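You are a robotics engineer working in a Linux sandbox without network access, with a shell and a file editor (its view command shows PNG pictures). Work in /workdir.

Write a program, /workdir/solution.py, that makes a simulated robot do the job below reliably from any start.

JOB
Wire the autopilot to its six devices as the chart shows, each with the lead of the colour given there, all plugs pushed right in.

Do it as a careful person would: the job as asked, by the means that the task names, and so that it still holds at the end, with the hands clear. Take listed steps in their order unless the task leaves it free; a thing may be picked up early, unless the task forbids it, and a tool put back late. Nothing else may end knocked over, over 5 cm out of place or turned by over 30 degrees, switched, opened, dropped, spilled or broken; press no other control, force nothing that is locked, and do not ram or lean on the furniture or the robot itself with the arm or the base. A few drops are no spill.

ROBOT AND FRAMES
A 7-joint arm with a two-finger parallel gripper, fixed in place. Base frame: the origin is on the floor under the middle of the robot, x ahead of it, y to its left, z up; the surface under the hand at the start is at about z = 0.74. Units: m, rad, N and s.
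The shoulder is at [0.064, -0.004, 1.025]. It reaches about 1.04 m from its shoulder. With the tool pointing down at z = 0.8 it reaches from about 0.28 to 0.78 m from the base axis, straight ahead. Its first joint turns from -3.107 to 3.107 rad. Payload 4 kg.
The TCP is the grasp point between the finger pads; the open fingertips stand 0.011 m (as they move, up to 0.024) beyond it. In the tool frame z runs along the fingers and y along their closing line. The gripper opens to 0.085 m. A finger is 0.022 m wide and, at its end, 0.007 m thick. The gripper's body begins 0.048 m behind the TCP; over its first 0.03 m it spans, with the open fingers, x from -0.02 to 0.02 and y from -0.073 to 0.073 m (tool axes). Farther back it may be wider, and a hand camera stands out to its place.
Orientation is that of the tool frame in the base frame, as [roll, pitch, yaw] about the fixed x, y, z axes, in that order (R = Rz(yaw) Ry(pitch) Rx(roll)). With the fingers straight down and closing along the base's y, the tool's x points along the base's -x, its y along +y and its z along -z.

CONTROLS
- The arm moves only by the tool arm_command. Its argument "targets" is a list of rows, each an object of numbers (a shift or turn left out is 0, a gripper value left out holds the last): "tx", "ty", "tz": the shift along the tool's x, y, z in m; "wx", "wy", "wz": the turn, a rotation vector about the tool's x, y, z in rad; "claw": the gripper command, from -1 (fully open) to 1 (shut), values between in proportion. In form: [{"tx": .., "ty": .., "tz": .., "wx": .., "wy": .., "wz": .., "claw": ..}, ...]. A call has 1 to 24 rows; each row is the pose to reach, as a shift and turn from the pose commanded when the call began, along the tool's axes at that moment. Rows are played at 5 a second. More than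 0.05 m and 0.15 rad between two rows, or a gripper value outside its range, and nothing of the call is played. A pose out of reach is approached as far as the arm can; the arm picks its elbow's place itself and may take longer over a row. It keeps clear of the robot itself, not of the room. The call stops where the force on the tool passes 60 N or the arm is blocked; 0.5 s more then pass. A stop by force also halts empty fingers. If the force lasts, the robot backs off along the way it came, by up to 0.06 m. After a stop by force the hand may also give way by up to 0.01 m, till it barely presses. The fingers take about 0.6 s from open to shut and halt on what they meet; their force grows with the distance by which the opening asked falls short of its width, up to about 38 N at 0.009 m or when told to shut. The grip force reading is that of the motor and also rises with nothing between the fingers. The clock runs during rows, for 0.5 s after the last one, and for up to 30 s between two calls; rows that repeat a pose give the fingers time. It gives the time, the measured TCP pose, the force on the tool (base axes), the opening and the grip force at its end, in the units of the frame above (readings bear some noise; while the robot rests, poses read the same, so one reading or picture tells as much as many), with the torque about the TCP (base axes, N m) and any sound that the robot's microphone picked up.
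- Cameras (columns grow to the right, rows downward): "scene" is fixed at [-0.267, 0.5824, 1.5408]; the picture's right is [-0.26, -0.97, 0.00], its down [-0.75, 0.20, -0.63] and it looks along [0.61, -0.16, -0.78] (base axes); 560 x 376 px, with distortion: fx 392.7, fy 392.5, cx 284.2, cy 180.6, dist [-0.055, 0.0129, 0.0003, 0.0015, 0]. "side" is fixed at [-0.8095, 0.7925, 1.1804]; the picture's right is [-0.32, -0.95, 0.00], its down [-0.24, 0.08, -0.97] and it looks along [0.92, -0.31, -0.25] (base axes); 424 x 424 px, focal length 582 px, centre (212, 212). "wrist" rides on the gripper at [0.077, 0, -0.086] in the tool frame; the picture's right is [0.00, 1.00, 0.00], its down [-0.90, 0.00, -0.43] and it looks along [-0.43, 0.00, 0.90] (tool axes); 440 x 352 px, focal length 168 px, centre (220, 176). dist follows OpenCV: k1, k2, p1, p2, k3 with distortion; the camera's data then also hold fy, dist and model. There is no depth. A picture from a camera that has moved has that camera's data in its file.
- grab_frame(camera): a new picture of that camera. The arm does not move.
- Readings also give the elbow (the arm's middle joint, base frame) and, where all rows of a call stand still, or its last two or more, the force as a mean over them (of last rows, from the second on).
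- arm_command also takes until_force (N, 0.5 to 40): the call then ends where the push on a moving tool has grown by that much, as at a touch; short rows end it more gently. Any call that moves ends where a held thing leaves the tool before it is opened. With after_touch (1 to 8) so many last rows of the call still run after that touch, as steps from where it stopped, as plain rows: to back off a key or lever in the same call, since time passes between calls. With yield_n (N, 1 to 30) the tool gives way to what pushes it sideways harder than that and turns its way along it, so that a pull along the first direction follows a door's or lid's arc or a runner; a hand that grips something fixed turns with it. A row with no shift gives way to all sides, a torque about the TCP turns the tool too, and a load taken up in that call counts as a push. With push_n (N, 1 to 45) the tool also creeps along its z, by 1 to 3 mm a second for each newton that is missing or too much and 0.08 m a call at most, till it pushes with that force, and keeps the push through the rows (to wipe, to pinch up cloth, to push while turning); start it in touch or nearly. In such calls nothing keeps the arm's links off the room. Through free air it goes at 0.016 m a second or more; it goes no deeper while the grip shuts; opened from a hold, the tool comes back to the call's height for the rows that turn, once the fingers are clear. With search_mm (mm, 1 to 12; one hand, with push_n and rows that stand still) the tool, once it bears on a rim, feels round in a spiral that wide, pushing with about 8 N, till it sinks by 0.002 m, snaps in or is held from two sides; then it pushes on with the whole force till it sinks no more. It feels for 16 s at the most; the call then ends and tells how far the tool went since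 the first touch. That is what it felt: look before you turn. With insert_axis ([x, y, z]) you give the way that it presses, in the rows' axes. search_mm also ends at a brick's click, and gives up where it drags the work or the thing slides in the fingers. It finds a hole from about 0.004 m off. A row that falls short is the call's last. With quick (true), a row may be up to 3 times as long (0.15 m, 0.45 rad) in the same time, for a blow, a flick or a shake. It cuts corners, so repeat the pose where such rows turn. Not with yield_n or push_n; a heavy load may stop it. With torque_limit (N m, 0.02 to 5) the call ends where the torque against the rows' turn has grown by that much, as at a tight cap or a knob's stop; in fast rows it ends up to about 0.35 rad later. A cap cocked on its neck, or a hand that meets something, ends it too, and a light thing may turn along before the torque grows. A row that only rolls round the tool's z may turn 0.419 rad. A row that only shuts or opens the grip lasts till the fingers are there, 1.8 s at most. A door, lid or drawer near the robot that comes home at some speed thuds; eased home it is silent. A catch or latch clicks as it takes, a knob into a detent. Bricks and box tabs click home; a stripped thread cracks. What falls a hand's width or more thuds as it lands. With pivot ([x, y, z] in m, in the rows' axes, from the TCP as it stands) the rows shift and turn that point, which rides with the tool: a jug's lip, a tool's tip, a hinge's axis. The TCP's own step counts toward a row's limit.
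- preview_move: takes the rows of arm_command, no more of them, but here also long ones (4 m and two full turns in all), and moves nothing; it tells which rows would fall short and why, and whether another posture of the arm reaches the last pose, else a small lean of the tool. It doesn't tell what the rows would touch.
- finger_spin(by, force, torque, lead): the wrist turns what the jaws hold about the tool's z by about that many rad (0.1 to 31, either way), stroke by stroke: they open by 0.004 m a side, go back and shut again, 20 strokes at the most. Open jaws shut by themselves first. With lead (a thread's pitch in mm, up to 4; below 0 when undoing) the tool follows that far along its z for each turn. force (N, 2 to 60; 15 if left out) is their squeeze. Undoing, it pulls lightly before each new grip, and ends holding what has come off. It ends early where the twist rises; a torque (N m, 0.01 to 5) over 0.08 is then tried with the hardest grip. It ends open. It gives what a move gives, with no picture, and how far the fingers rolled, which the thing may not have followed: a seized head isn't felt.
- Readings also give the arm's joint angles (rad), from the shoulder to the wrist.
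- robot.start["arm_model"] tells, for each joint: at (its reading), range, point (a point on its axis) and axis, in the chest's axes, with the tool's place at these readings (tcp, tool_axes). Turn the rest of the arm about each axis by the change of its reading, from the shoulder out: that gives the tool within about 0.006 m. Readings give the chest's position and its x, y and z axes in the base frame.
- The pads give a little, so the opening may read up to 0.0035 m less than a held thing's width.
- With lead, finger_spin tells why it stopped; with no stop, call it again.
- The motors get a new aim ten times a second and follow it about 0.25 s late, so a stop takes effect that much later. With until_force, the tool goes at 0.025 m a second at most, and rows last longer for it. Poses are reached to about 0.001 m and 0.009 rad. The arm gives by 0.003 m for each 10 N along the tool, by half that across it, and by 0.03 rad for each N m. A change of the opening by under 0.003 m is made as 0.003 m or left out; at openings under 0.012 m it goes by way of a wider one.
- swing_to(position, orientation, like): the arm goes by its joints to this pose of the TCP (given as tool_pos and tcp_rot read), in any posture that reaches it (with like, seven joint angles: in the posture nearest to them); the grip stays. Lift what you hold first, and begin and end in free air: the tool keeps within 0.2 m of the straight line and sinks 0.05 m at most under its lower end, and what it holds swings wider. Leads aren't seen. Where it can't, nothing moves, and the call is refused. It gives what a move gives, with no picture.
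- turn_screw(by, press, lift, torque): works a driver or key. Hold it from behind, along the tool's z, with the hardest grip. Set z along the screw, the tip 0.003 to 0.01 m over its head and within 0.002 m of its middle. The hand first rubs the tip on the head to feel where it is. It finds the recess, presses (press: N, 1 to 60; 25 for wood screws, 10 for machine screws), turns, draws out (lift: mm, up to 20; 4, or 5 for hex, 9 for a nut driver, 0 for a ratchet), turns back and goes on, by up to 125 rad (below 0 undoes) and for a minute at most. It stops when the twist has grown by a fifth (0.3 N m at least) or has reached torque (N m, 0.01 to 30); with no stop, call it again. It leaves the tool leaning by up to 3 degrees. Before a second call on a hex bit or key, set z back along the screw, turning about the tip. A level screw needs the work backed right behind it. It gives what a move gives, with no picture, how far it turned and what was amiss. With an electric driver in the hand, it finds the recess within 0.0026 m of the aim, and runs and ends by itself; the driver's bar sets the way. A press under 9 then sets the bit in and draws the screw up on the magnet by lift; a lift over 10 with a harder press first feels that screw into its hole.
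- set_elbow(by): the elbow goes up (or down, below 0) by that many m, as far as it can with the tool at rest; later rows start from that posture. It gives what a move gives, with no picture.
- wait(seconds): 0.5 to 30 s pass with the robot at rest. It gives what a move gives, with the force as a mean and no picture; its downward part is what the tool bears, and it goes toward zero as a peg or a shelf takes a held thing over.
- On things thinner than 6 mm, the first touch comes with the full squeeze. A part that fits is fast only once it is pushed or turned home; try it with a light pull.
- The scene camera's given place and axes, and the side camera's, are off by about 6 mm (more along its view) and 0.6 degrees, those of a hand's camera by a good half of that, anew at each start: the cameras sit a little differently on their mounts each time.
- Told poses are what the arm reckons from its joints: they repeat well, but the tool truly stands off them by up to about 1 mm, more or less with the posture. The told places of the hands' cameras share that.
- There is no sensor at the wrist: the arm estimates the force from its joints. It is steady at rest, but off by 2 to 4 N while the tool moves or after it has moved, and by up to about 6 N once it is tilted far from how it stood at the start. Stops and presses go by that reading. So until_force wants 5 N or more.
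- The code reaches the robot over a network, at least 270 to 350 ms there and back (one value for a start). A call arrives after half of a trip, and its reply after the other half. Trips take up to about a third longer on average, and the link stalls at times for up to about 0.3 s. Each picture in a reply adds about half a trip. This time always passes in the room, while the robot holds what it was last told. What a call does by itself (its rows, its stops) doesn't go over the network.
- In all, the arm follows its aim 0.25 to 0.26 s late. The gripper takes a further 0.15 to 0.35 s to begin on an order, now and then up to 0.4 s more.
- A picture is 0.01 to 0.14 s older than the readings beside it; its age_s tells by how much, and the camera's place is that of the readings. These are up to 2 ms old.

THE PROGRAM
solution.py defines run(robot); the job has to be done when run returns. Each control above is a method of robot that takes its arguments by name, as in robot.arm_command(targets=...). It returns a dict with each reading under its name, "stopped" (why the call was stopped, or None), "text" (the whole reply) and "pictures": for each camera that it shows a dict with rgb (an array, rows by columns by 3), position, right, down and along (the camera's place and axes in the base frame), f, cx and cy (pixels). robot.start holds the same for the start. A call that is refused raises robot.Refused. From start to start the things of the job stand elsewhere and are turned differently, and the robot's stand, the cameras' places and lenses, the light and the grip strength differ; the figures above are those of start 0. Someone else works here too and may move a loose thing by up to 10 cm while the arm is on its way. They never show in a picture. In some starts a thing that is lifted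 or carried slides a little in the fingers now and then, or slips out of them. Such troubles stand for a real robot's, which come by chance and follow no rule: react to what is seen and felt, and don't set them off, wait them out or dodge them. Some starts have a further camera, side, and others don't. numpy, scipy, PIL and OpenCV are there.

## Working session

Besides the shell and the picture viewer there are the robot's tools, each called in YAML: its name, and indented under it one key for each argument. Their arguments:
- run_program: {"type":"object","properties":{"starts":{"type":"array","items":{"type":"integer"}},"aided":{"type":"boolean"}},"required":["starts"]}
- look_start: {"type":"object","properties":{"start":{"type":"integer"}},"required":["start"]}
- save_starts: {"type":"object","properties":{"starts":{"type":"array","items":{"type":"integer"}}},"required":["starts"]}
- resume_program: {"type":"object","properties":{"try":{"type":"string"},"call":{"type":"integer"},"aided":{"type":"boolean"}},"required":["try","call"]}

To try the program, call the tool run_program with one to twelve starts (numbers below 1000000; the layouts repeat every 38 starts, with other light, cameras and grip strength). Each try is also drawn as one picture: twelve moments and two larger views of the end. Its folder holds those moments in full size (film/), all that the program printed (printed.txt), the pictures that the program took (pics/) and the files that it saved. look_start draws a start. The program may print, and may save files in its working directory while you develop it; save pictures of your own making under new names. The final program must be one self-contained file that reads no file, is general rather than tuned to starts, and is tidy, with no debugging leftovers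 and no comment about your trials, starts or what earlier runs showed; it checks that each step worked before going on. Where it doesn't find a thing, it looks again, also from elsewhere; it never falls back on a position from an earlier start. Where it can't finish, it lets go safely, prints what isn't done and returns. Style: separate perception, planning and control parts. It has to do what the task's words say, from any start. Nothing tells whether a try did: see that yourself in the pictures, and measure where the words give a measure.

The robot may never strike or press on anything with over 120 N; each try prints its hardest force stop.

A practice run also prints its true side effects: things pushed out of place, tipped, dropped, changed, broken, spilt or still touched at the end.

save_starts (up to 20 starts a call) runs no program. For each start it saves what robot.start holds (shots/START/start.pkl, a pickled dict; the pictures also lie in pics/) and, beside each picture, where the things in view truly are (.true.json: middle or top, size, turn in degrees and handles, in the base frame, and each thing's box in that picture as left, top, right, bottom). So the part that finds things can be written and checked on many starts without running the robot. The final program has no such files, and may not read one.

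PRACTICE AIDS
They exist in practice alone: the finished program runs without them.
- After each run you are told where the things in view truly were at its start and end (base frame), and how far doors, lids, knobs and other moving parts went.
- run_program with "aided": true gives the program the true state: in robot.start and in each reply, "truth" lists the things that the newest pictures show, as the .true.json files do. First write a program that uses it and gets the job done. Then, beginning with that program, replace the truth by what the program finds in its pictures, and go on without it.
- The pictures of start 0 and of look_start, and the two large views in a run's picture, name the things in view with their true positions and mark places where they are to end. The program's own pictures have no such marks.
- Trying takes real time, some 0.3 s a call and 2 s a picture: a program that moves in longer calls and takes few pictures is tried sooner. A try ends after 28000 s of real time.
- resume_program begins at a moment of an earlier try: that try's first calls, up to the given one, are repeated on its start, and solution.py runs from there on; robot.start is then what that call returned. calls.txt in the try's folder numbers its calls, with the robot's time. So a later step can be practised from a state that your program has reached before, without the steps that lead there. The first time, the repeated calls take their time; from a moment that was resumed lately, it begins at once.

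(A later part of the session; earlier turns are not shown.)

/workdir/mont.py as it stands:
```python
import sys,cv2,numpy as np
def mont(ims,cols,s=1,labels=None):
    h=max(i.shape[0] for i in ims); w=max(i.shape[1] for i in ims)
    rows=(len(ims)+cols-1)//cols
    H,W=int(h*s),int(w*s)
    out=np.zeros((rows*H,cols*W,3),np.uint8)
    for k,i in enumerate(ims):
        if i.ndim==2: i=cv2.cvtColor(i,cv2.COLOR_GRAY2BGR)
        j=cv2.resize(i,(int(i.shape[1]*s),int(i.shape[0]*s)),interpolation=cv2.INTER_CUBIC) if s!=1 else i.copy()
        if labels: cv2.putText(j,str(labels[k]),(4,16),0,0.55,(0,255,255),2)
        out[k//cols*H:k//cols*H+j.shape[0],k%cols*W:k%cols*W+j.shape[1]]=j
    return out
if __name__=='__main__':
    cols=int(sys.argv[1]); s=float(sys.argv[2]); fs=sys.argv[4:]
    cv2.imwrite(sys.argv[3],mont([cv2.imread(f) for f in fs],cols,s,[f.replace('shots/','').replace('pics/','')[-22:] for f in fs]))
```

View /workdir/v/a.png

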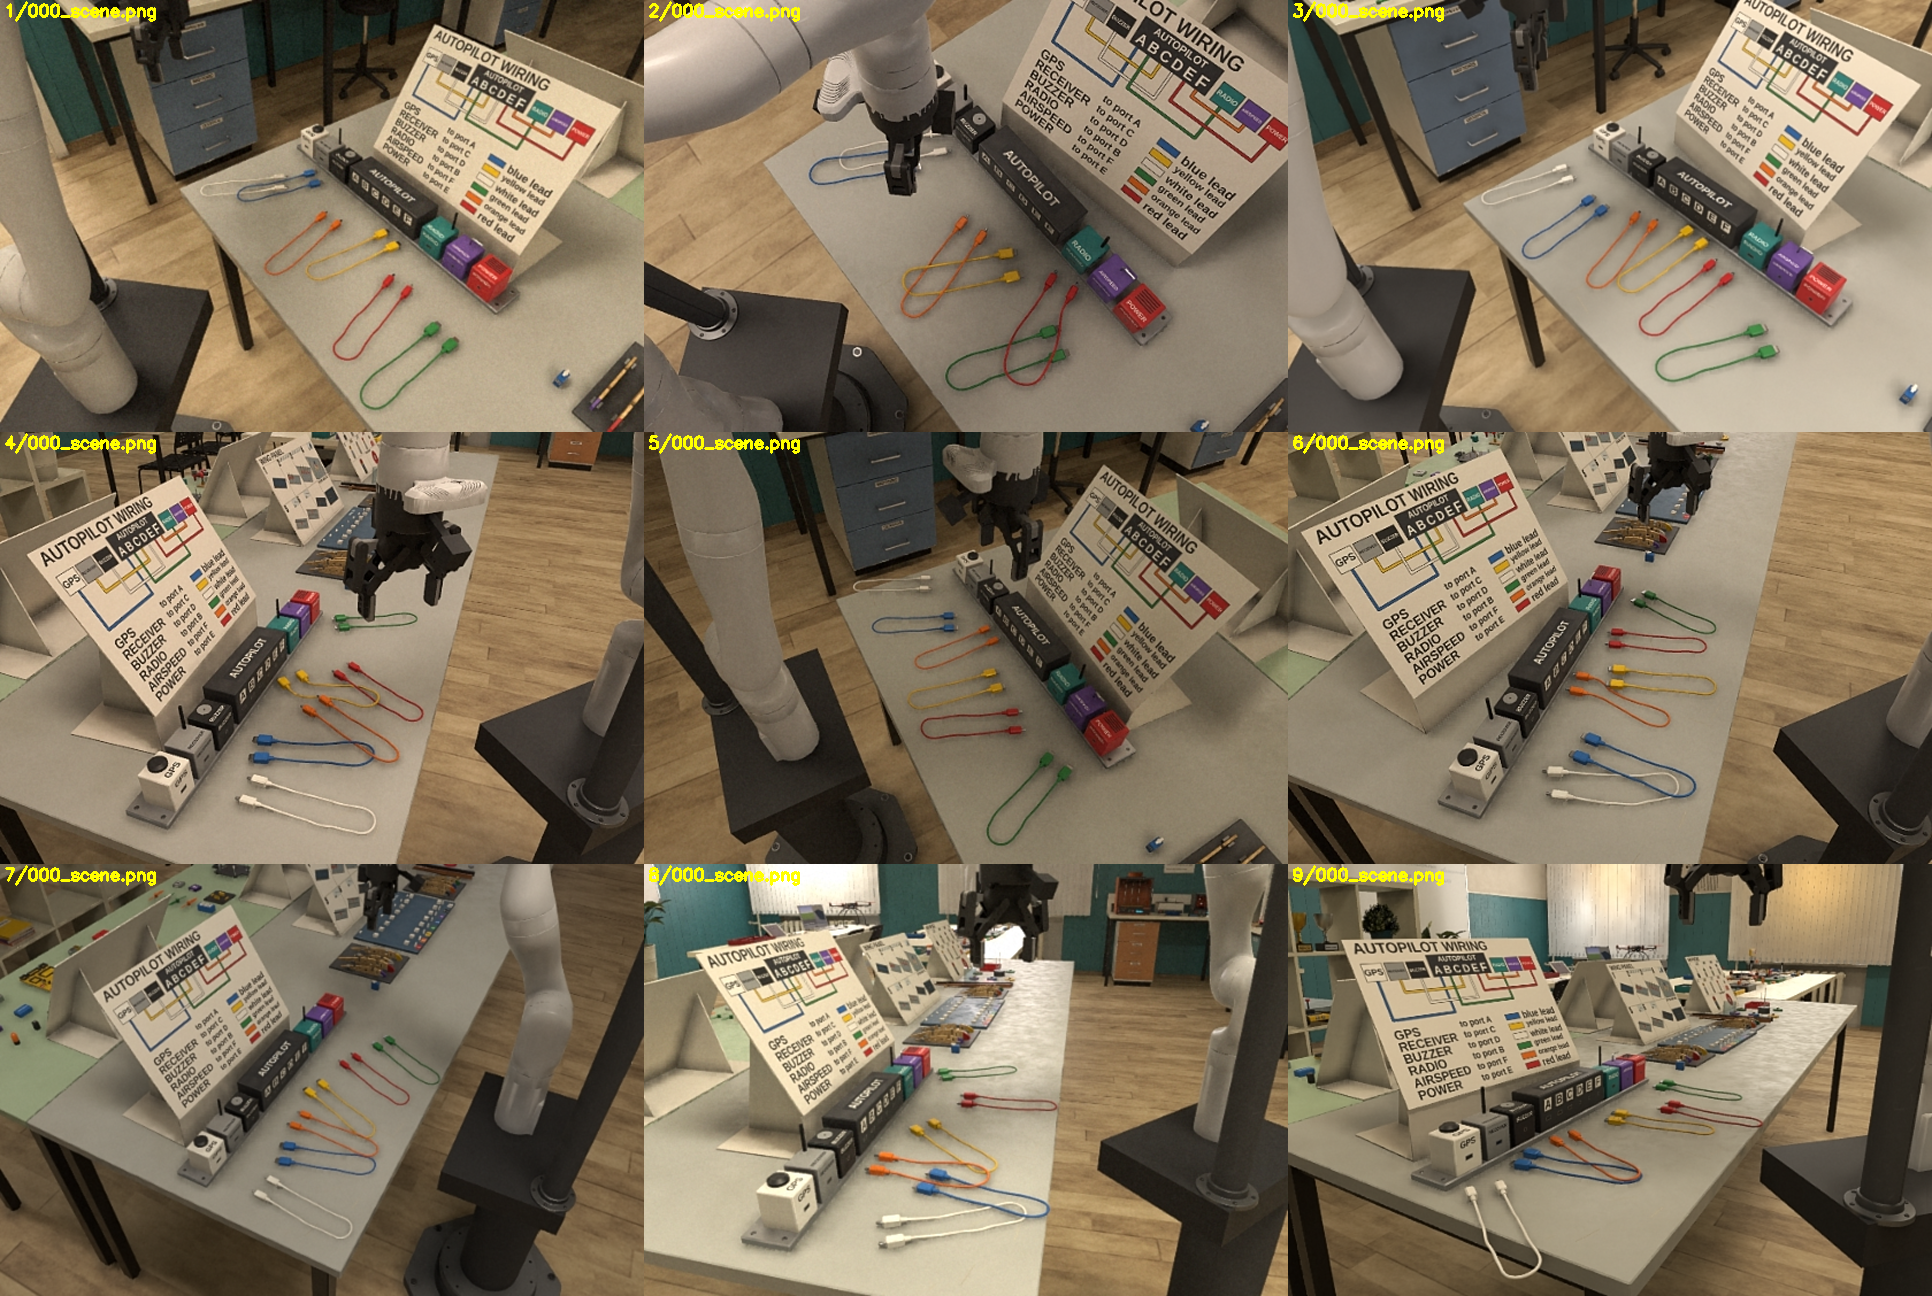

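View /workdir/v/b.png

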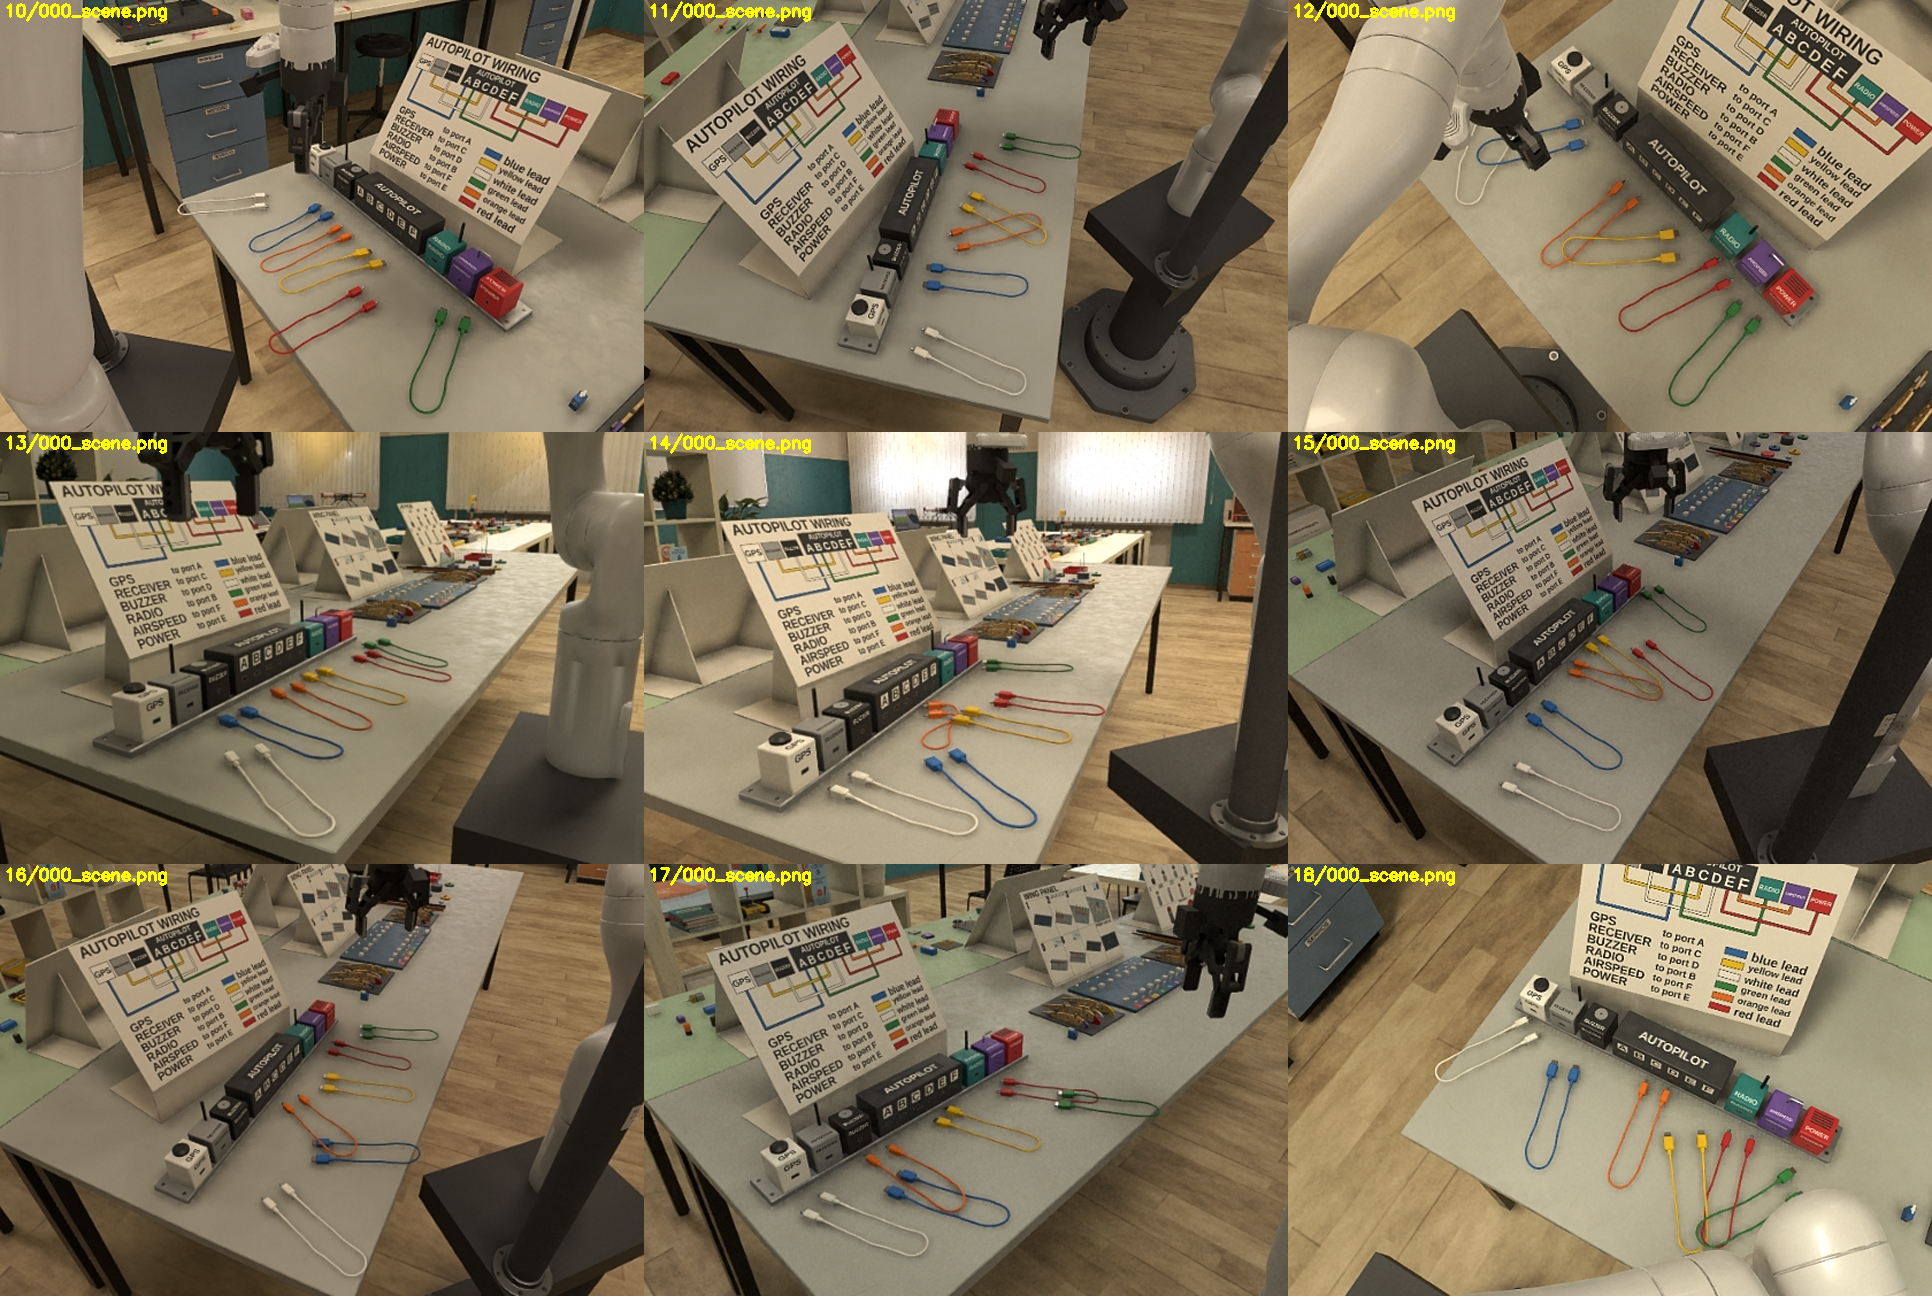

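```bash
cd /workdir; python3 mont.py 4 0.87 v/a.png shots/{19,20,21,22,23,24,25,26,27,28,29,30,31,32,33,34,35,36,37}/pics/000_scene.png; python3 - <<'E'
import json,pickle,numpy as np
for s in range(38):
    st=pickle.load(open(f'shots/{s}/start.pkl','rb'))
    T={}
    for c in ('scene','wrist','side'):
        for t in json.load(open(f'shots/{s}/pics/000_{c}.true.json'))['things']:
            T[(t['name'],tuple(t['centre']))]=t
    print(s,st['tool_pos'],st['tcp_rot'],st['joint angles'],st['chest position'],st['arm_model']['point'][0], {c:(p['rgb'].shape[:2],p['f'],'dist' in p) for c,p in st['pictures'].items()})
    print('    ',set(k[0] for k in T)-{c+' '+w for c in 'blue yellow white green orange red'.split() for w in ('lead','plug')},[(t['name'][0],t['centre'][2],t['tilt'],t['size'][0]) for t in T.values() if 'plug' in t['name']])
E
```

```text
0 [0.4203, 0.3252, 1.0647] [-3.141, 0.0, 3.14] [0.738, 0.424, 0.01, 1.257, -0.005, 1.463, 2.414] [0.0, -0.0001, 1.0247] [0.06, 0.0, -0.1284] {'scene': ((376, 560), 392.7, True), 'wrist': ((352, 440), 167.7, False), 'side': ((424, 424), 582.5, False)}
     set() [('b', 0.746, 90, 0.017), ('b', 0.746, 90, 0.017), ('y', 0.746, 90, 0.017), ('y', 0.746, 90, 0.017), ('w', 0.746, 90, 0.013), ('w', 0.746, 90, 0.013), ('g', 0.746, 90, 0.017), ('g', 0.746, 90, 0.017), ('o', 0.747, 88, 0.013), ('o', 0.747, 89, 0.013)]
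1 [0.09, 0.4128, 1.1154] [3.14, -0.002, -3.142] [1.491, 0.237, -0.003, 1.361, 0.0, 1.541, 1.648] [0.0003, -0.0001, 1.0248] [0.06, 0.0, -0.1284] {'scene': ((376, 560), 403.0, True), 'wrist': ((352, 440), 167.7, False), 'side': ((424, 424), 470.5, False)}
     set() [('b', 0.746, 90, 0.017), ('b', 0.746, 90, 0.017), ('y', 0.746, 90, 0.017), ('y', 0.746, 90, 0.017), ('w', 0.746, 90, 0.013), ('w', 0.746, 90, 0.013), ('g', 0.746, 90, 0.017), ('g', 0.746, 90, 0.017), ('o', 0.746, 90, 0.013), ('o', 0.746, 90, 0.013)]
2 [0.302, 0.3471, 1.0881] [3.14, 0.0, 3.14] [0.927, 0.267, -0.042, 1.41, 0.01, 1.464, 2.171] [-0.0, 0.0, 1.0247] [0.06, 0.0, -0.1284] {'scene': ((376, 560), 490.1, True), 'wrist': ((352, 440), 167.7, False), 'side': ((424, 424), 491.5, False)}
     set() [('b', 0.746, 90, 0.017), ('b', 0.746, 90, 0.017), ('y', 0.746, 90, 0.017), ('y', 0.746, 90, 0.017), ('w', 0.746, 90, 0.013), ('w', 0.746, 90, 0.013), ('g', 0.746, 90, 0.017), ('g', 0.746, 90, 0.017), ('o', 0.746, 90, 0.013), ('o', 0.747, 88, 0.013)]
3 [0.3137, 0.3363, 1.106] [3.141, -0.002, 3.14] [1.019, 0.257, 0.136, 1.368, -0.035, 1.52, 2.253] [0.0001, 0.0, 1.0247] [0.06, 0.0, -0.1284] {'scene': ((376, 560), 430.0, True), 'wrist': ((352, 440), 167.7, False), 'side': ((424, 424), 457.0, False)}
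     set() [('b', 0.746, 90, 0.017), ('b', 0.746, 90, 0.017), ('y', 0.746, 90, 0.017), ('y', 0.746, 90, 0.017), ('w', 0.746, 90, 0.013), ('w', 0.746, 90, 0.013), ('g', 0.746, 90, 0.017), ('g', 0.746, 90, 0.017), ('o', 0.746, 90, 0.013), ('o', 0.746, 90, 0.013)]
4 [0.1254, 0.4424, 1.0625] [-3.142, 0.0, -3.142] [1.419, 0.332, -0.003, 1.401, 0.0, 1.41, 1.721] [-0.0, 0.0, 1.0249] [0.06, 0.0, -0.1284] {'scene': ((376, 560), 432.5, True), 'wrist': ((352, 440), 167.7, False), 'side': ((424, 424), 582.5, False)}
     set() [('b', 0.746, 90, 0.017), ('b', 0.746, 90, 0.017), ('y', 0.746, 90, 0.017), ('y', 0.746, 90, 0.017), ('w', 0.746, 90, 0.013), ('w', 0.746, 90, 0.013), ('g', 0.746, 90, 0.017), ('g', 0.746, 90, 0.017), ('o', 0.746, 90, 0.013), ('o', 0.746, 90, 0.013)]
5 [0.4491, -0.0994, 1.1312] [3.141, 0.0, 3.142] [0.218, 0.223, 0.625, 1.365, -0.131, 1.595, -2.749] [0.0002, -0.0001, 1.0248] [0.06, 0.0, -0.1284] {'scene': ((376, 560), 381.8, True), 'wrist': ((352, 440), 167.7, False), 'side': ((424, 424), 465.3, False)}
     set() [('b', 0.746, 90, 0.017), ('b', 0.746, 90, 0.017), ('y', 0.746, 90, 0.017), ('y', 0.746, 90, 0.017), ('w', 0.746, 90, 0.013), ('w', 0.746, 90, 0.013), ('g', 0.746, 90, 0.017), ('g', 0.746, 90, 0.017), ('o', 0.746, 90, 0.013), ('o', 0.746, 90, 0.013)]
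6 [0.455, 0.2971, 1.0393] [-3.141, 0.0, -3.138] [0.522, 0.466, -0.199, 1.283, 0.091, 1.403, 2.429] [-0.0, 0.0002, 1.0248] [0.06, 0.0, -0.1284] {'scene': ((376, 560), 432.6, True), 'wrist': ((352, 440), 167.7, False), 'side': ((424, 424), 445.4, False)}
     set() [('b', 0.746, 90, 0.017), ('b', 0.747, 88, 0.017), ('y', 0.746, 90, 0.017), ('y', 0.746, 90, 0.017), ('w', 0.746, 90, 0.013), ('w', 0.746, 90, 0.013), ('g', 0.746, 90, 0.017), ('g', 0.746, 90, 0.017), ('o', 0.746, 90, 0.013), ('o', 0.746, 90, 0.013)]
7 [0.4825, -0.166, 1.0647] [-3.14, 0.002, 3.14] [0.098, 0.389, 0.719, 1.395, -0.253, 1.45, -2.529] [-0.0001, 0.0002, 1.0248] [0.06, 0.0, -0.1284] {'scene': ((376, 560), 490.1, True), 'wrist': ((352, 440), 167.7, False), 'side': ((424, 424), 526.5, False)}
     set() [('b', 0.746, 90, 0.017), ('b', 0.746, 90, 0.017), ('y', 0.746, 90, 0.017), ('y', 0.746, 90, 0.017), ('w', 0.746, 90, 0.013), ('w', 0.746, 90, 0.013), ('g', 0.746, 90, 0.017), ('g', 0.746, 90, 0.017), ('o', 0.746, 90, 0.013), ('o', 0.746, 90, 0.013)]
8 [0.2198, 0.4043, 1.0836] [3.142, 0.002, -3.138] [1.168, 0.295, -0.035, 1.386, 0.012, 1.459, 1.943] [-0.0, -0.0, 1.0248] [0.06, 0.0, -0.1284] {'scene': ((376, 560), 416.0, True), 'wrist': ((352, 440), 167.7, False), 'side': ((424, 424), 469.3, False)}
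     set() [('b', 0.746, 90, 0.017), ('b', 0.746, 90, 0.017), ('y', 0.746, 90, 0.017), ('y', 0.746, 90, 0.017), ('w', 0.746, 90, 0.013), ('w', 0.746, 90, 0.013), ('g', 0.746, 90, 0.017), ('g', 0.746, 90, 0.017), ('o', 0.746, 90, 0.013), ('o', 0.746, 90, 0.013)]
9 [0.0475, 0.373, 1.1175] [3.141, 0.0, -3.14] [1.581, 0.141, -0.024, 1.475, 0.003, 1.525, 1.538] [-0.0, -0.0, 1.0248] [0.06, 0.0, -0.1284] {'scene': ((376, 560), 438.7, True), 'wrist': ((352, 440), 167.7, False), 'side': ((424, 424), 582.5, False)}
     set() [('b', 0.746, 90, 0.017), ('b', 0.746, 90, 0.017), ('y', 0.746, 90, 0.017), ('y', 0.746, 90, 0.017), ('w', 0.746, 90, 0.013), ('w', 0.746, 90, 0.013), ('g', 0.746, 90, 0.017), ('g', 0.746, 90, 0.017), ('o', 0.746, 90, 0.013), ('o', 0.746, 90, 0.013)]
10 [0.2584, 0.3804, 1.0411] [-3.141, 0.0, 3.141] [1.077, 0.3, -0.014, 1.517, 0.003, 1.325, 2.051] [-0.0001, 0.0002, 1.0249] [0.06, 0.0, -0.1284] {'scene': ((376, 560), 409.9, True), 'wrist': ((352, 440), 167.7, False), 'side': ((424, 424), 468.5, False)}
     set() [('b', 0.746, 90, 0.017), ('b', 0.746, 90, 0.017), ('y', 0.746, 90, 0.017), ('y', 0.746, 90, 0.017), ('w', 0.746, 90, 0.013), ('w', 0.746, 90, 0.013), ('g', 0.746, 90, 0.017), ('g', 0.746, 90, 0.017), ('o', 0.746, 90, 0.013), ('o', 0.746, 90, 0.013)]
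11 [0.2635, 0.2688, 1.1225] [-3.142, 0.0, 3.141] [0.911, 0.054, -0.007, 1.557, 0.0, 1.529, 2.222] [-0.0, -0.0001, 1.0249] [0.06, 0.0, -0.1284] {'scene': ((376, 560), 400.8, True), 'wrist': ((352, 440), 167.7, False), 'side': ((424, 424), 494.2, False)}
     set() [('b', 0.746, 90, 0.017), ('b', 0.746, 90, 0.017), ('y', 0.746, 90, 0.017), ('y', 0.747, 87, 0.017), ('w', 0.746, 90, 0.013), ('w', 0.746, 90, 0.013), ('g', 0.746, 90, 0.017), ('g', 0.746, 90, 0.017), ('o', 0.746, 90, 0.013), ('o', 0.746, 90, 0.013)]
12 [0.388, 0.2644, 1.0727] [3.14, 0.0, 3.141] [0.476, 0.281, -0.271, 1.454, 0.075, 1.417, 2.393] [0.0001, -0.0002, 1.0247] [0.06, 0.0, -0.1284] {'scene': ((376, 560), 490.1, True), 'wrist': ((352, 440), 167.7, False), 'side': ((424, 424), 548.2, False)}
     set() [('b', 0.746, 90, 0.017), ('b', 0.746, 90, 0.017), ('y', 0.746, 90, 0.017), ('y', 0.746, 90, 0.017), ('w', 0.747, 89, 0.013), ('w', 0.746, 90, 0.013), ('g', 0.746, 90, 0.017), ('g', 0.746, 90, 0.017), ('o', 0.746, 90, 0.013), ('o', 0.746, 90, 0.013)]
13 [0.3594, 0.323, 1.062] [3.142, 0.0, -3.141] [0.831, 0.316, 0.014, 1.426, -0.005, 1.401, 2.327] [0.0, -0.0, 1.0248] [0.06, 0.0, -0.1284] {'scene': ((376, 560), 490.1, True), 'wrist': ((352, 440), 167.7, False), 'side': ((424, 424), 494.9, False)}
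     set() [('b', 0.746, 90, 0.017), ('b', 0.746, 90, 0.017), ('y', 0.746, 90, 0.017), ('y', 0.746, 90, 0.017), ('w', 0.746, 90, 0.013), ('w', 0.746, 90, 0.013), ('g', 0.746, 90, 0.017), ('g', 0.746, 90, 0.017), ('o', 0.746, 90, 0.013), ('o', 0.746, 90, 0.013)]
14 [0.4521, 0.3014, 1.0631] [-3.142, 0.0, -3.141] [0.576, 0.452, -0.129, 1.222, 0.056, 1.471, 2.445] [-0.0003, -0.0, 1.0248] [0.06, 0.0, -0.1284] {'scene': ((376, 560), 445.1, True), 'wrist': ((352, 440), 167.7, False), 'side': ((424, 424), 451.5, False)}
     set() [('b', 0.746, 90, 0.017), ('b', 0.746, 90, 0.017), ('y', 0.746, 90, 0.017), ('y', 0.746, 90, 0.017), ('w', 0.746, 90, 0.013), ('w', 0.746, 90, 0.013), ('g', 0.746, 90, 0.017), ('g', 0.746, 90, 0.017), ('o', 0.746, 90, 0.013), ('o', 0.746, 90, 0.013)]
15 [0.4731, 0.2675, 1.0586] [3.142, 0.0, -3.142] [0.391, 0.463, -0.305, 1.237, 0.136, 1.461, 2.461] [-0.0001, 0.0002, 1.0249] [0.06, 0.0, -0.1284] {'scene': ((376, 560), 408.9, True), 'wrist': ((352, 440), 167.7, False), 'side': ((424, 424), 582.5, False)}
     set() [('b', 0.746, 90, 0.017), ('b', 0.746, 90, 0.017), ('y', 0.746, 90, 0.017), ('y', 0.746, 90, 0.017), ('w', 0.746, 90, 0.013), ('w', 0.746, 90, 0.013), ('g', 0.746, 90, 0.017), ('g', 0.746, 90, 0.017), ('o', 0.746, 90, 0.013), ('o', 0.746, 90, 0.013)]
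16 [0.4129, 0.2013, 1.1162] [3.141, -0.002, -3.141] [0.255, 0.243, -0.347, 1.37, 0.08, 1.545, 2.546] [0.0, 0.0, 1.0247] [0.06, 0.0, -0.1284] {'scene': ((376, 560), 395.2, True), 'wrist': ((352, 440), 167.7, False), 'side': ((424, 424), 427.7, False)}
     set() [('b', 0.746, 90, 0.017), ('b', 0.746, 90, 0.017), ('y', 0.746, 90, 0.017), ('y', 0.746, 90, 0.017), ('w', 0.746, 90, 0.013), ('w', 0.746, 90, 0.013), ('g', 0.746, 90, 0.017), ('g', 0.746, 90, 0.017), ('o', 0.746, 90, 0.013), ('o', 0.746, 90, 0.013)]
17 [0.0559, -0.3729, 1.0745] [-3.14, 0.0, 3.14] [-1.567, 0.15, 0.023, 1.602, -0.003, 1.388, -1.553] [-0.0001, -0.0, 1.0248] [0.06, 0.0, -0.1284] {'scene': ((376, 560), 456.1, True), 'wrist': ((352, 440), 167.7, False), 'side': ((424, 424), 467.2, False)}
     set() [('b', 0.746, 90, 0.017), ('b', 0.746, 90, 0.017), ('y', 0.746, 90, 0.017), ('y', 0.746, 90, 0.017), ('w', 0.746, 90, 0.013), ('w', 0.746, 90, 0.013), ('g', 0.746, 90, 0.017), ('g', 0.747, 88, 0.017), ('o', 0.746, 90, 0.013), ('o', 0.746, 90, 0.013)]
18 [0.3375, -0.2906, 1.0468] [3.14, 0.0, 3.14] [-0.803, 0.234, 0.012, 1.588, -0.003, 1.321, -2.328] [-0.0002, -0.0, 1.0249] [0.06, 0.0, -0.1284] {'scene': ((376, 560), 490.1, True), 'wrist': ((352, 440), 167.7, False), 'side': ((424, 424), 462.5, False)}
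     set() [('b', 0.746, 90, 0.017), ('b', 0.746, 90, 0.017), ('y', 0.746, 90, 0.017), ('y', 0.746, 90, 0.017), ('w', 0.746, 90, 0.013), ('w', 0.746, 90, 0.013), ('g', 0.746, 90, 0.017), ('g', 0.746, 90, 0.017), ('o', 0.746, 90, 0.013), ('o', 0.746, 90, 0.013)]
19 [-0.0358, 0.3747, 1.0511] [-3.141, 0.0, -3.14] [1.484, 0.223, -0.419, 1.611, 0.093, 1.328, 1.227] [-0.0001, 0.0001, 1.0249] [0.06, 0.0, -0.1284] {'scene': ((376, 560), 419.4, True), 'wrist': ((352, 440), 167.7, False), 'side': ((424, 424), 416.1, False)}
     set() [('b', 0.746, 90, 0.017), ('b', 0.746, 90, 0.017), ('y', 0.746, 90, 0.017), ('y', 0.746, 90, 0.017), ('w', 0.746, 90, 0.013), ('w', 0.746, 90, 0.013), ('g', 0.746, 90, 0.017), ('g', 0.746, 90, 0.017), ('o', 0.746, 90, 0.013), ('o', 0.746, 90, 0.013)]
20 [0.1665, 0.4409, 1.0722] [-3.141, 0.0, 3.141] [1.337, 0.344, 0.01, 1.353, -0.003, 1.445, 1.815] [0.0, 0.0002, 1.0249] [0.06, 0.0, -0.1284] {'scene': ((376, 560), 490.1, True), 'wrist': ((352, 440), 167.7, False), 'side': ((424, 424), 482.5, False)}
     set() [('b', 0.746, 90, 0.017), ('b', 0.746, 90, 0.017), ('y', 0.746, 90, 0.017), ('y', 0.746, 90, 0.017), ('w', 0.746, 90, 0.013), ('w', 0.746, 90, 0.013), ('g', 0.746, 90, 0.017), ('g', 0.746, 90, 0.017), ('o', 0.747, 89, 0.013), ('o', 0.747, 90, 0.013)]
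21 [0.0259, 0.3746, 1.0844] [3.141, 0.0, -3.14] [1.644, 0.157, -0.017, 1.562, 0.003, 1.422, 1.482] [-0.0001, -0.0, 1.0247] [0.06, 0.0, -0.1284] {'scene': ((376, 560), 454.4, True), 'wrist': ((352, 440), 167.7, False), 'side': ((424, 424), 582.5, False)}
     set() [('b', 0.746, 90, 0.017), ('b', 0.746, 90, 0.017), ('y', 0.746, 90, 0.017), ('y', 0.746, 90, 0.017), ('w', 0.746, 90, 0.013), ('w', 0.746, 90, 0.013), ('g', 0.746, 90, 0.017), ('g', 0.746, 90, 0.017), ('o', 0.746, 90, 0.013), ('o', 0.746, 90, 0.013)]
22 [0.4327, 0.0656, 1.076] [-3.141, 0.0, -3.14] [2.307, -0.66, 1.415, 1.609, 0.651, 1.635, 2.26] [0.0001, -0.0001, 1.0248] [0.06, 0.0, -0.1284] {'scene': ((376, 560), 479.9, True), 'wrist': ((352, 440), 167.7, False), 'side': ((424, 424), 458.1, False)}
     set() [('b', 0.746, 90, 0.017), ('b', 0.746, 90, 0.017), ('y', 0.746, 90, 0.017), ('y', 0.746, 90, 0.017), ('w', 0.746, 90, 0.013), ('w', 0.746, 90, 0.013), ('g', 0.746, 90, 0.017), ('g', 0.746, 90, 0.017), ('o', 0.746, 90, 0.013), ('o', 0.746, 90, 0.013)]
23 [-0.0317, 0.3754, 1.0896] [3.14, 0.0, -3.142] [1.496, 0.199, -0.387, 1.511, 0.075, 1.443, 1.255] [0.0, -0.0, 1.0249] [0.06, 0.0, -0.1284] {'scene': ((376, 560), 490.1, True), 'wrist': ((352, 440), 167.7, False), 'side': ((424, 424), 424.8, False)}
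     set() [('b', 0.746, 90, 0.017), ('b', 0.746, 90, 0.017), ('y', 0.746, 90, 0.017), ('y', 0.746, 90, 0.017), ('w', 0.746, 90, 0.013), ('w', 0.746, 90, 0.013), ('g', 0.746, 90, 0.017), ('g', 0.746, 90, 0.017), ('o', 0.746, 90, 0.013), ('o', 0.746, 90, 0.013)]
24 [0.4541, -0.0714, 1.1266] [3.141, 0.0, -3.141] [0.752, 0.546, 1.644, 1.396, -0.555, 1.758, -2.353] [0.0, -0.0, 1.0249] [0.06, 0.0, -0.1284] {'scene': ((376, 560), 459.2, True), 'wrist': ((352, 440), 167.7, False), 'side': ((424, 424), 435.7, False)}
     set() [('b', 0.746, 90, 0.017), ('b', 0.746, 90, 0.017), ('y', 0.746, 90, 0.017), ('y', 0.746, 90, 0.017), ('w', 0.747, 89, 0.013), ('w', 0.746, 90, 0.013), ('g', 0.746, 90, 0.017), ('g', 0.746, 90, 0.017), ('o', 0.746, 90, 0.013), ('o', 0.746, 90, 0.013)]
25 [0.2335, 0.2945, 1.136] [3.142, -0.002, -3.142] [1.014, 0.066, -0.021, 1.501, 0.0, 1.574, 2.107] [0.0001, -0.0001, 1.0249] [0.06, 0.0, -0.1284] {'scene': ((376, 560), 481.0, True), 'wrist': ((352, 440), 167.7, False), 'side': ((424, 424), 582.5, False)}
     set() [('b', 0.746, 90, 0.017), ('b', 0.747, 88, 0.017), ('y', 0.746, 90, 0.017), ('y', 0.746, 90, 0.017), ('w', 0.746, 90, 0.013), ('w', 0.746, 90, 0.013), ('g', 0.746, 90, 0.017), ('g', 0.746, 90, 0.017), ('o', 0.746, 90, 0.013), ('o', 0.747, 88, 0.013)]
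26 [0.3459, 0.3028, 1.0733] [3.14, 0.0, 3.141] [0.75, 0.257, -0.079, 1.471, 0.019, 1.412, 2.313] [0.0001, -0.0001, 1.0247] [0.06, 0.0, -0.1284] {'scene': ((376, 560), 451.2, True), 'wrist': ((352, 440), 167.7, False), 'side': ((424, 424), 582.5, False)}
     set() [('b', 0.746, 90, 0.017), ('b', 0.746, 90, 0.017), ('y', 0.746, 90, 0.017), ('y', 0.746, 90, 0.017), ('w', 0.746, 90, 0.013), ('w', 0.746, 90, 0.013), ('g', 0.746, 90, 0.017), ('g', 0.746, 90, 0.017), ('o', 0.746, 90, 0.013), ('o', 0.746, 90, 0.013)]
27 [0.4493, 0.3055, 1.043] [3.142, 0.0, -3.141] [0.585, 0.461, -0.127, 1.274, 0.058, 1.412, 2.433] [0.0, -0.0001, 1.0247] [0.06, 0.0, -0.1284] {'scene': ((376, 560), 430.1, True), 'wrist': ((352, 440), 167.7, False), 'side': ((424, 424), 459.4, False)}
     set() [('b', 0.746, 90, 0.017), ('b', 0.746, 90, 0.017), ('y', 0.747, 88, 0.017), ('y', 0.746, 90, 0.017), ('w', 0.746, 90, 0.013), ('w', 0.746, 90, 0.013), ('g', 0.746, 90, 0.017), ('g', 0.746, 90, 0.017), ('o', 0.746, 90, 0.013), ('o', 0.746, 90, 0.013)]
28 [0.2067, 0.411, 1.035] [3.142, 0.0, -3.142] [1.197, 0.321, -0.037, 1.508, 0.012, 1.312, 1.906] [0.0001, -0.0001, 1.0248] [0.06, 0.0, -0.1284] {'scene': ((376, 560), 458.5, True), 'wrist': ((352, 440), 167.7, False), 'side': ((424, 424), 407.7, False)}
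     set() [('b', 0.746, 90, 0.017), ('b', 0.746, 90, 0.017), ('y', 0.746, 90, 0.017), ('y', 0.746, 90, 0.017), ('w', 0.746, 90, 0.013), ('w', 0.746, 90, 0.013), ('g', 0.746, 90, 0.017), ('g', 0.746, 90, 0.017), ('o', 0.746, 90, 0.013), ('o', 0.746, 90, 0.013)]
29 [0.2403, 0.3922, 1.0357] [-3.141, 0.0, 3.141] [1.133, 0.309, -0.007, 1.522, 0.002, 1.312, 2.004] [-0.0001, 0.0001, 1.025] [0.06, 0.0, -0.1284] {'scene': ((376, 560), 455.0, True), 'wrist': ((352, 440), 167.7, False), 'side': ((424, 424), 582.5, False)}
     set() [('b', 0.746, 90, 0.017), ('b', 0.746, 90, 0.017), ('y', 0.746, 90, 0.017), ('y', 0.746, 90, 0.017), ('w', 0.746, 90, 0.013), ('w', 0.746, 90, 0.013), ('g', 0.746, 90, 0.017), ('g', 0.746, 90, 0.017), ('o', 0.746, 90, 0.013), ('o', 0.746, 90, 0.013)]
30 [0.2081, 0.3132, 1.1303] [-3.141, 0.0, -3.14] [1.122, 0.077, -0.003, 1.508, 0.0, 1.557, 2.018] [0.0001, 0.0001, 1.0248] [0.06, 0.0, -0.1284] {'scene': ((376, 560), 447.0, True), 'wrist': ((352, 440), 167.7, False), 'side': ((424, 424), 447.2, False)}
     set() [('b', 0.746, 90, 0.017), ('b', 0.746, 90, 0.017), ('y', 0.746, 90, 0.017), ('y', 0.746, 90, 0.017), ('w', 0.746, 90, 0.013), ('w', 0.746, 90, 0.013), ('g', 0.746, 90, 0.017), ('g', 0.746, 90, 0.017), ('o', 0.746, 90, 0.013), ('o', 0.746, 90, 0.013)]
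31 [0.3183, 0.3375, 1.0866] [3.141, 0.0, -3.141] [0.911, 0.271, -0.007, 1.408, 0.002, 1.463, 2.225] [-0.0001, -0.0001, 1.0251] [0.06, 0.0, -0.1284] {'scene': ((376, 560), 490.1, True), 'wrist': ((352, 440), 167.7, False), 'side': ((424, 424), 475.3, False)}
     set() [('b', 0.746, 90, 0.017), ('b', 0.746, 90, 0.017), ('y', 0.746, 90, 0.017), ('y', 0.746, 90, 0.017), ('w', 0.746, 90, 0.013), ('w', 0.746, 90, 0.013), ('g', 0.746, 90, 0.017), ('g', 0.746, 90, 0.017), ('o', 0.746, 90, 0.013), ('o', 0.746, 90, 0.013)]
32 [0.272, 0.2601, 1.1276] [-3.142, 0.0, 3.141] [0.873, 0.051, -0.012, 1.545, 0.0, 1.546, 2.257] [-0.0, -0.0002, 1.0248] [0.06, 0.0, -0.1284] {'scene': ((376, 560), 393.1, True), 'wrist': ((352, 440), 167.7, False), 'side': ((424, 424), 458.6, False)}
     set() [('b', 0.746, 90, 0.017), ('b', 0.746, 90, 0.017), ('y', 0.746, 90, 0.017), ('y', 0.746, 90, 0.017), ('w', 0.746, 90, 0.013), ('w', 0.746, 90, 0.013), ('g', 0.746, 90, 0.017), ('g', 0.746, 90, 0.017), ('o', 0.746, 90, 0.013), ('o', 0.746, 90, 0.013)]
33 [0.0379, 0.374, 1.1153] [3.14, 0.0, -3.141] [1.606, 0.145, -0.024, 1.478, 0.003, 1.517, 1.513] [-0.0001, 0.0002, 1.0249] [0.06, 0.0, -0.1284] {'scene': ((376, 560), 400.8, True), 'wrist': ((352, 440), 167.7, False), 'side': ((424, 424), 446.4, False)}
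     set() [('b', 0.746, 90, 0.017), ('b', 0.746, 90, 0.017), ('y', 0.746, 90, 0.017), ('y', 0.746, 90, 0.017), ('w', 0.746, 90, 0.013), ('w', 0.746, 90, 0.013), ('g', 0.746, 90, 0.017), ('g', 0.746, 90, 0.017), ('o', 0.746, 90, 0.013), ('o', 0.746, 90, 0.013)]
34 [0.3123, 0.3367, 1.0592] [-3.14, -0.002, -3.141] [0.92, 0.272, -0.005, 1.496, 0.002, 1.375, 2.215] [0.0, 0.0001, 1.0246] [0.06, 0.0, -0.1284] {'scene': ((376, 560), 453.3, True), 'wrist': ((352, 440), 167.7, False), 'side': ((424, 424), 485.7, False)}
     set() [('b', 0.746, 90, 0.017), ('b', 0.746, 90, 0.017), ('y', 0.746, 90, 0.017), ('y', 0.746, 90, 0.017), ('w', 0.746, 90, 0.013), ('w', 0.746, 90, 0.013), ('g', 0.746, 90, 0.017), ('g', 0.746, 90, 0.017), ('o', 0.746, 90, 0.013), ('o', 0.746, 90, 0.013)]
35 [0.4431, -0.314, 1.0465] [-3.14, -0.003, -3.138] [-0.426, 0.468, 0.435, 1.278, -0.188, 1.436, -2.293] [0.0001, -0.0, 1.0248] [0.06, 0.0, -0.1284] {'scene': ((376, 560), 426.0, True), 'wrist': ((352, 440), 167.7, False), 'side': ((424, 424), 582.5, False)}
     set() [('b', 0.746, 90, 0.017), ('b', 0.746, 90, 0.017), ('y', 0.746, 90, 0.017), ('y', 0.746, 90, 0.017), ('w', 0.746, 90, 0.013), ('w', 0.746, 90, 0.013), ('g', 0.746, 90, 0.017), ('g', 0.746, 90, 0.017), ('o', 0.746, 90, 0.013), ('o', 0.746, 90, 0.013)]
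36 [0.4552, -0.0655, 1.1349] [-3.142, 0.0, -3.141] [0.307, 0.222, 0.628, 1.356, -0.129, 1.606, -2.836] [-0.0001, 0.0001, 1.025] [0.06, 0.0, -0.1284] {'scene': ((376, 560), 455.6, True), 'wrist': ((352, 440), 167.7, False), 'side': ((424, 424), 436.4, False)}
     set() [('b', 0.746, 90, 0.017), ('b', 0.746, 90, 0.017), ('y', 0.746, 90, 0.017), ('y', 0.746, 90, 0.017), ('w', 0.747, 88, 0.013), ('w', 0.746, 90, 0.013), ('g', 0.746, 90, 0.017), ('g', 0.746, 90, 0.017), ('o', 0.746, 90, 0.013), ('o', 0.746, 90, 0.013)]
37 [0.2746, 0.3683, 1.0454] [-3.141, 0.0, 3.141] [1.005, 0.291, -0.047, 1.513, 0.012, 1.337, 2.087] [-0.0, 0.0001, 1.0246] [0.06, 0.0, -0.1284] {'scene': ((376, 560), 429.9, True), 'wrist': ((352, 440), 167.7, False), 'side': ((424, 424), 468.7, False)}
     set() [('b', 0.746, 90, 0.017), ('b', 0.746, 90, 0.017), ('y', 0.746, 90, 0.017), ('y', 0.746, 90, 0.017), ('w', 0.747, 89, 0.013), ('w', 0.746, 90, 0.013), ('g', 0.746, 90, 0.017), ('g', 0.746, 90, 0.017), ('o', 0.746, 90, 0.013), ('o', 0.746, 90, 0.013)]
```

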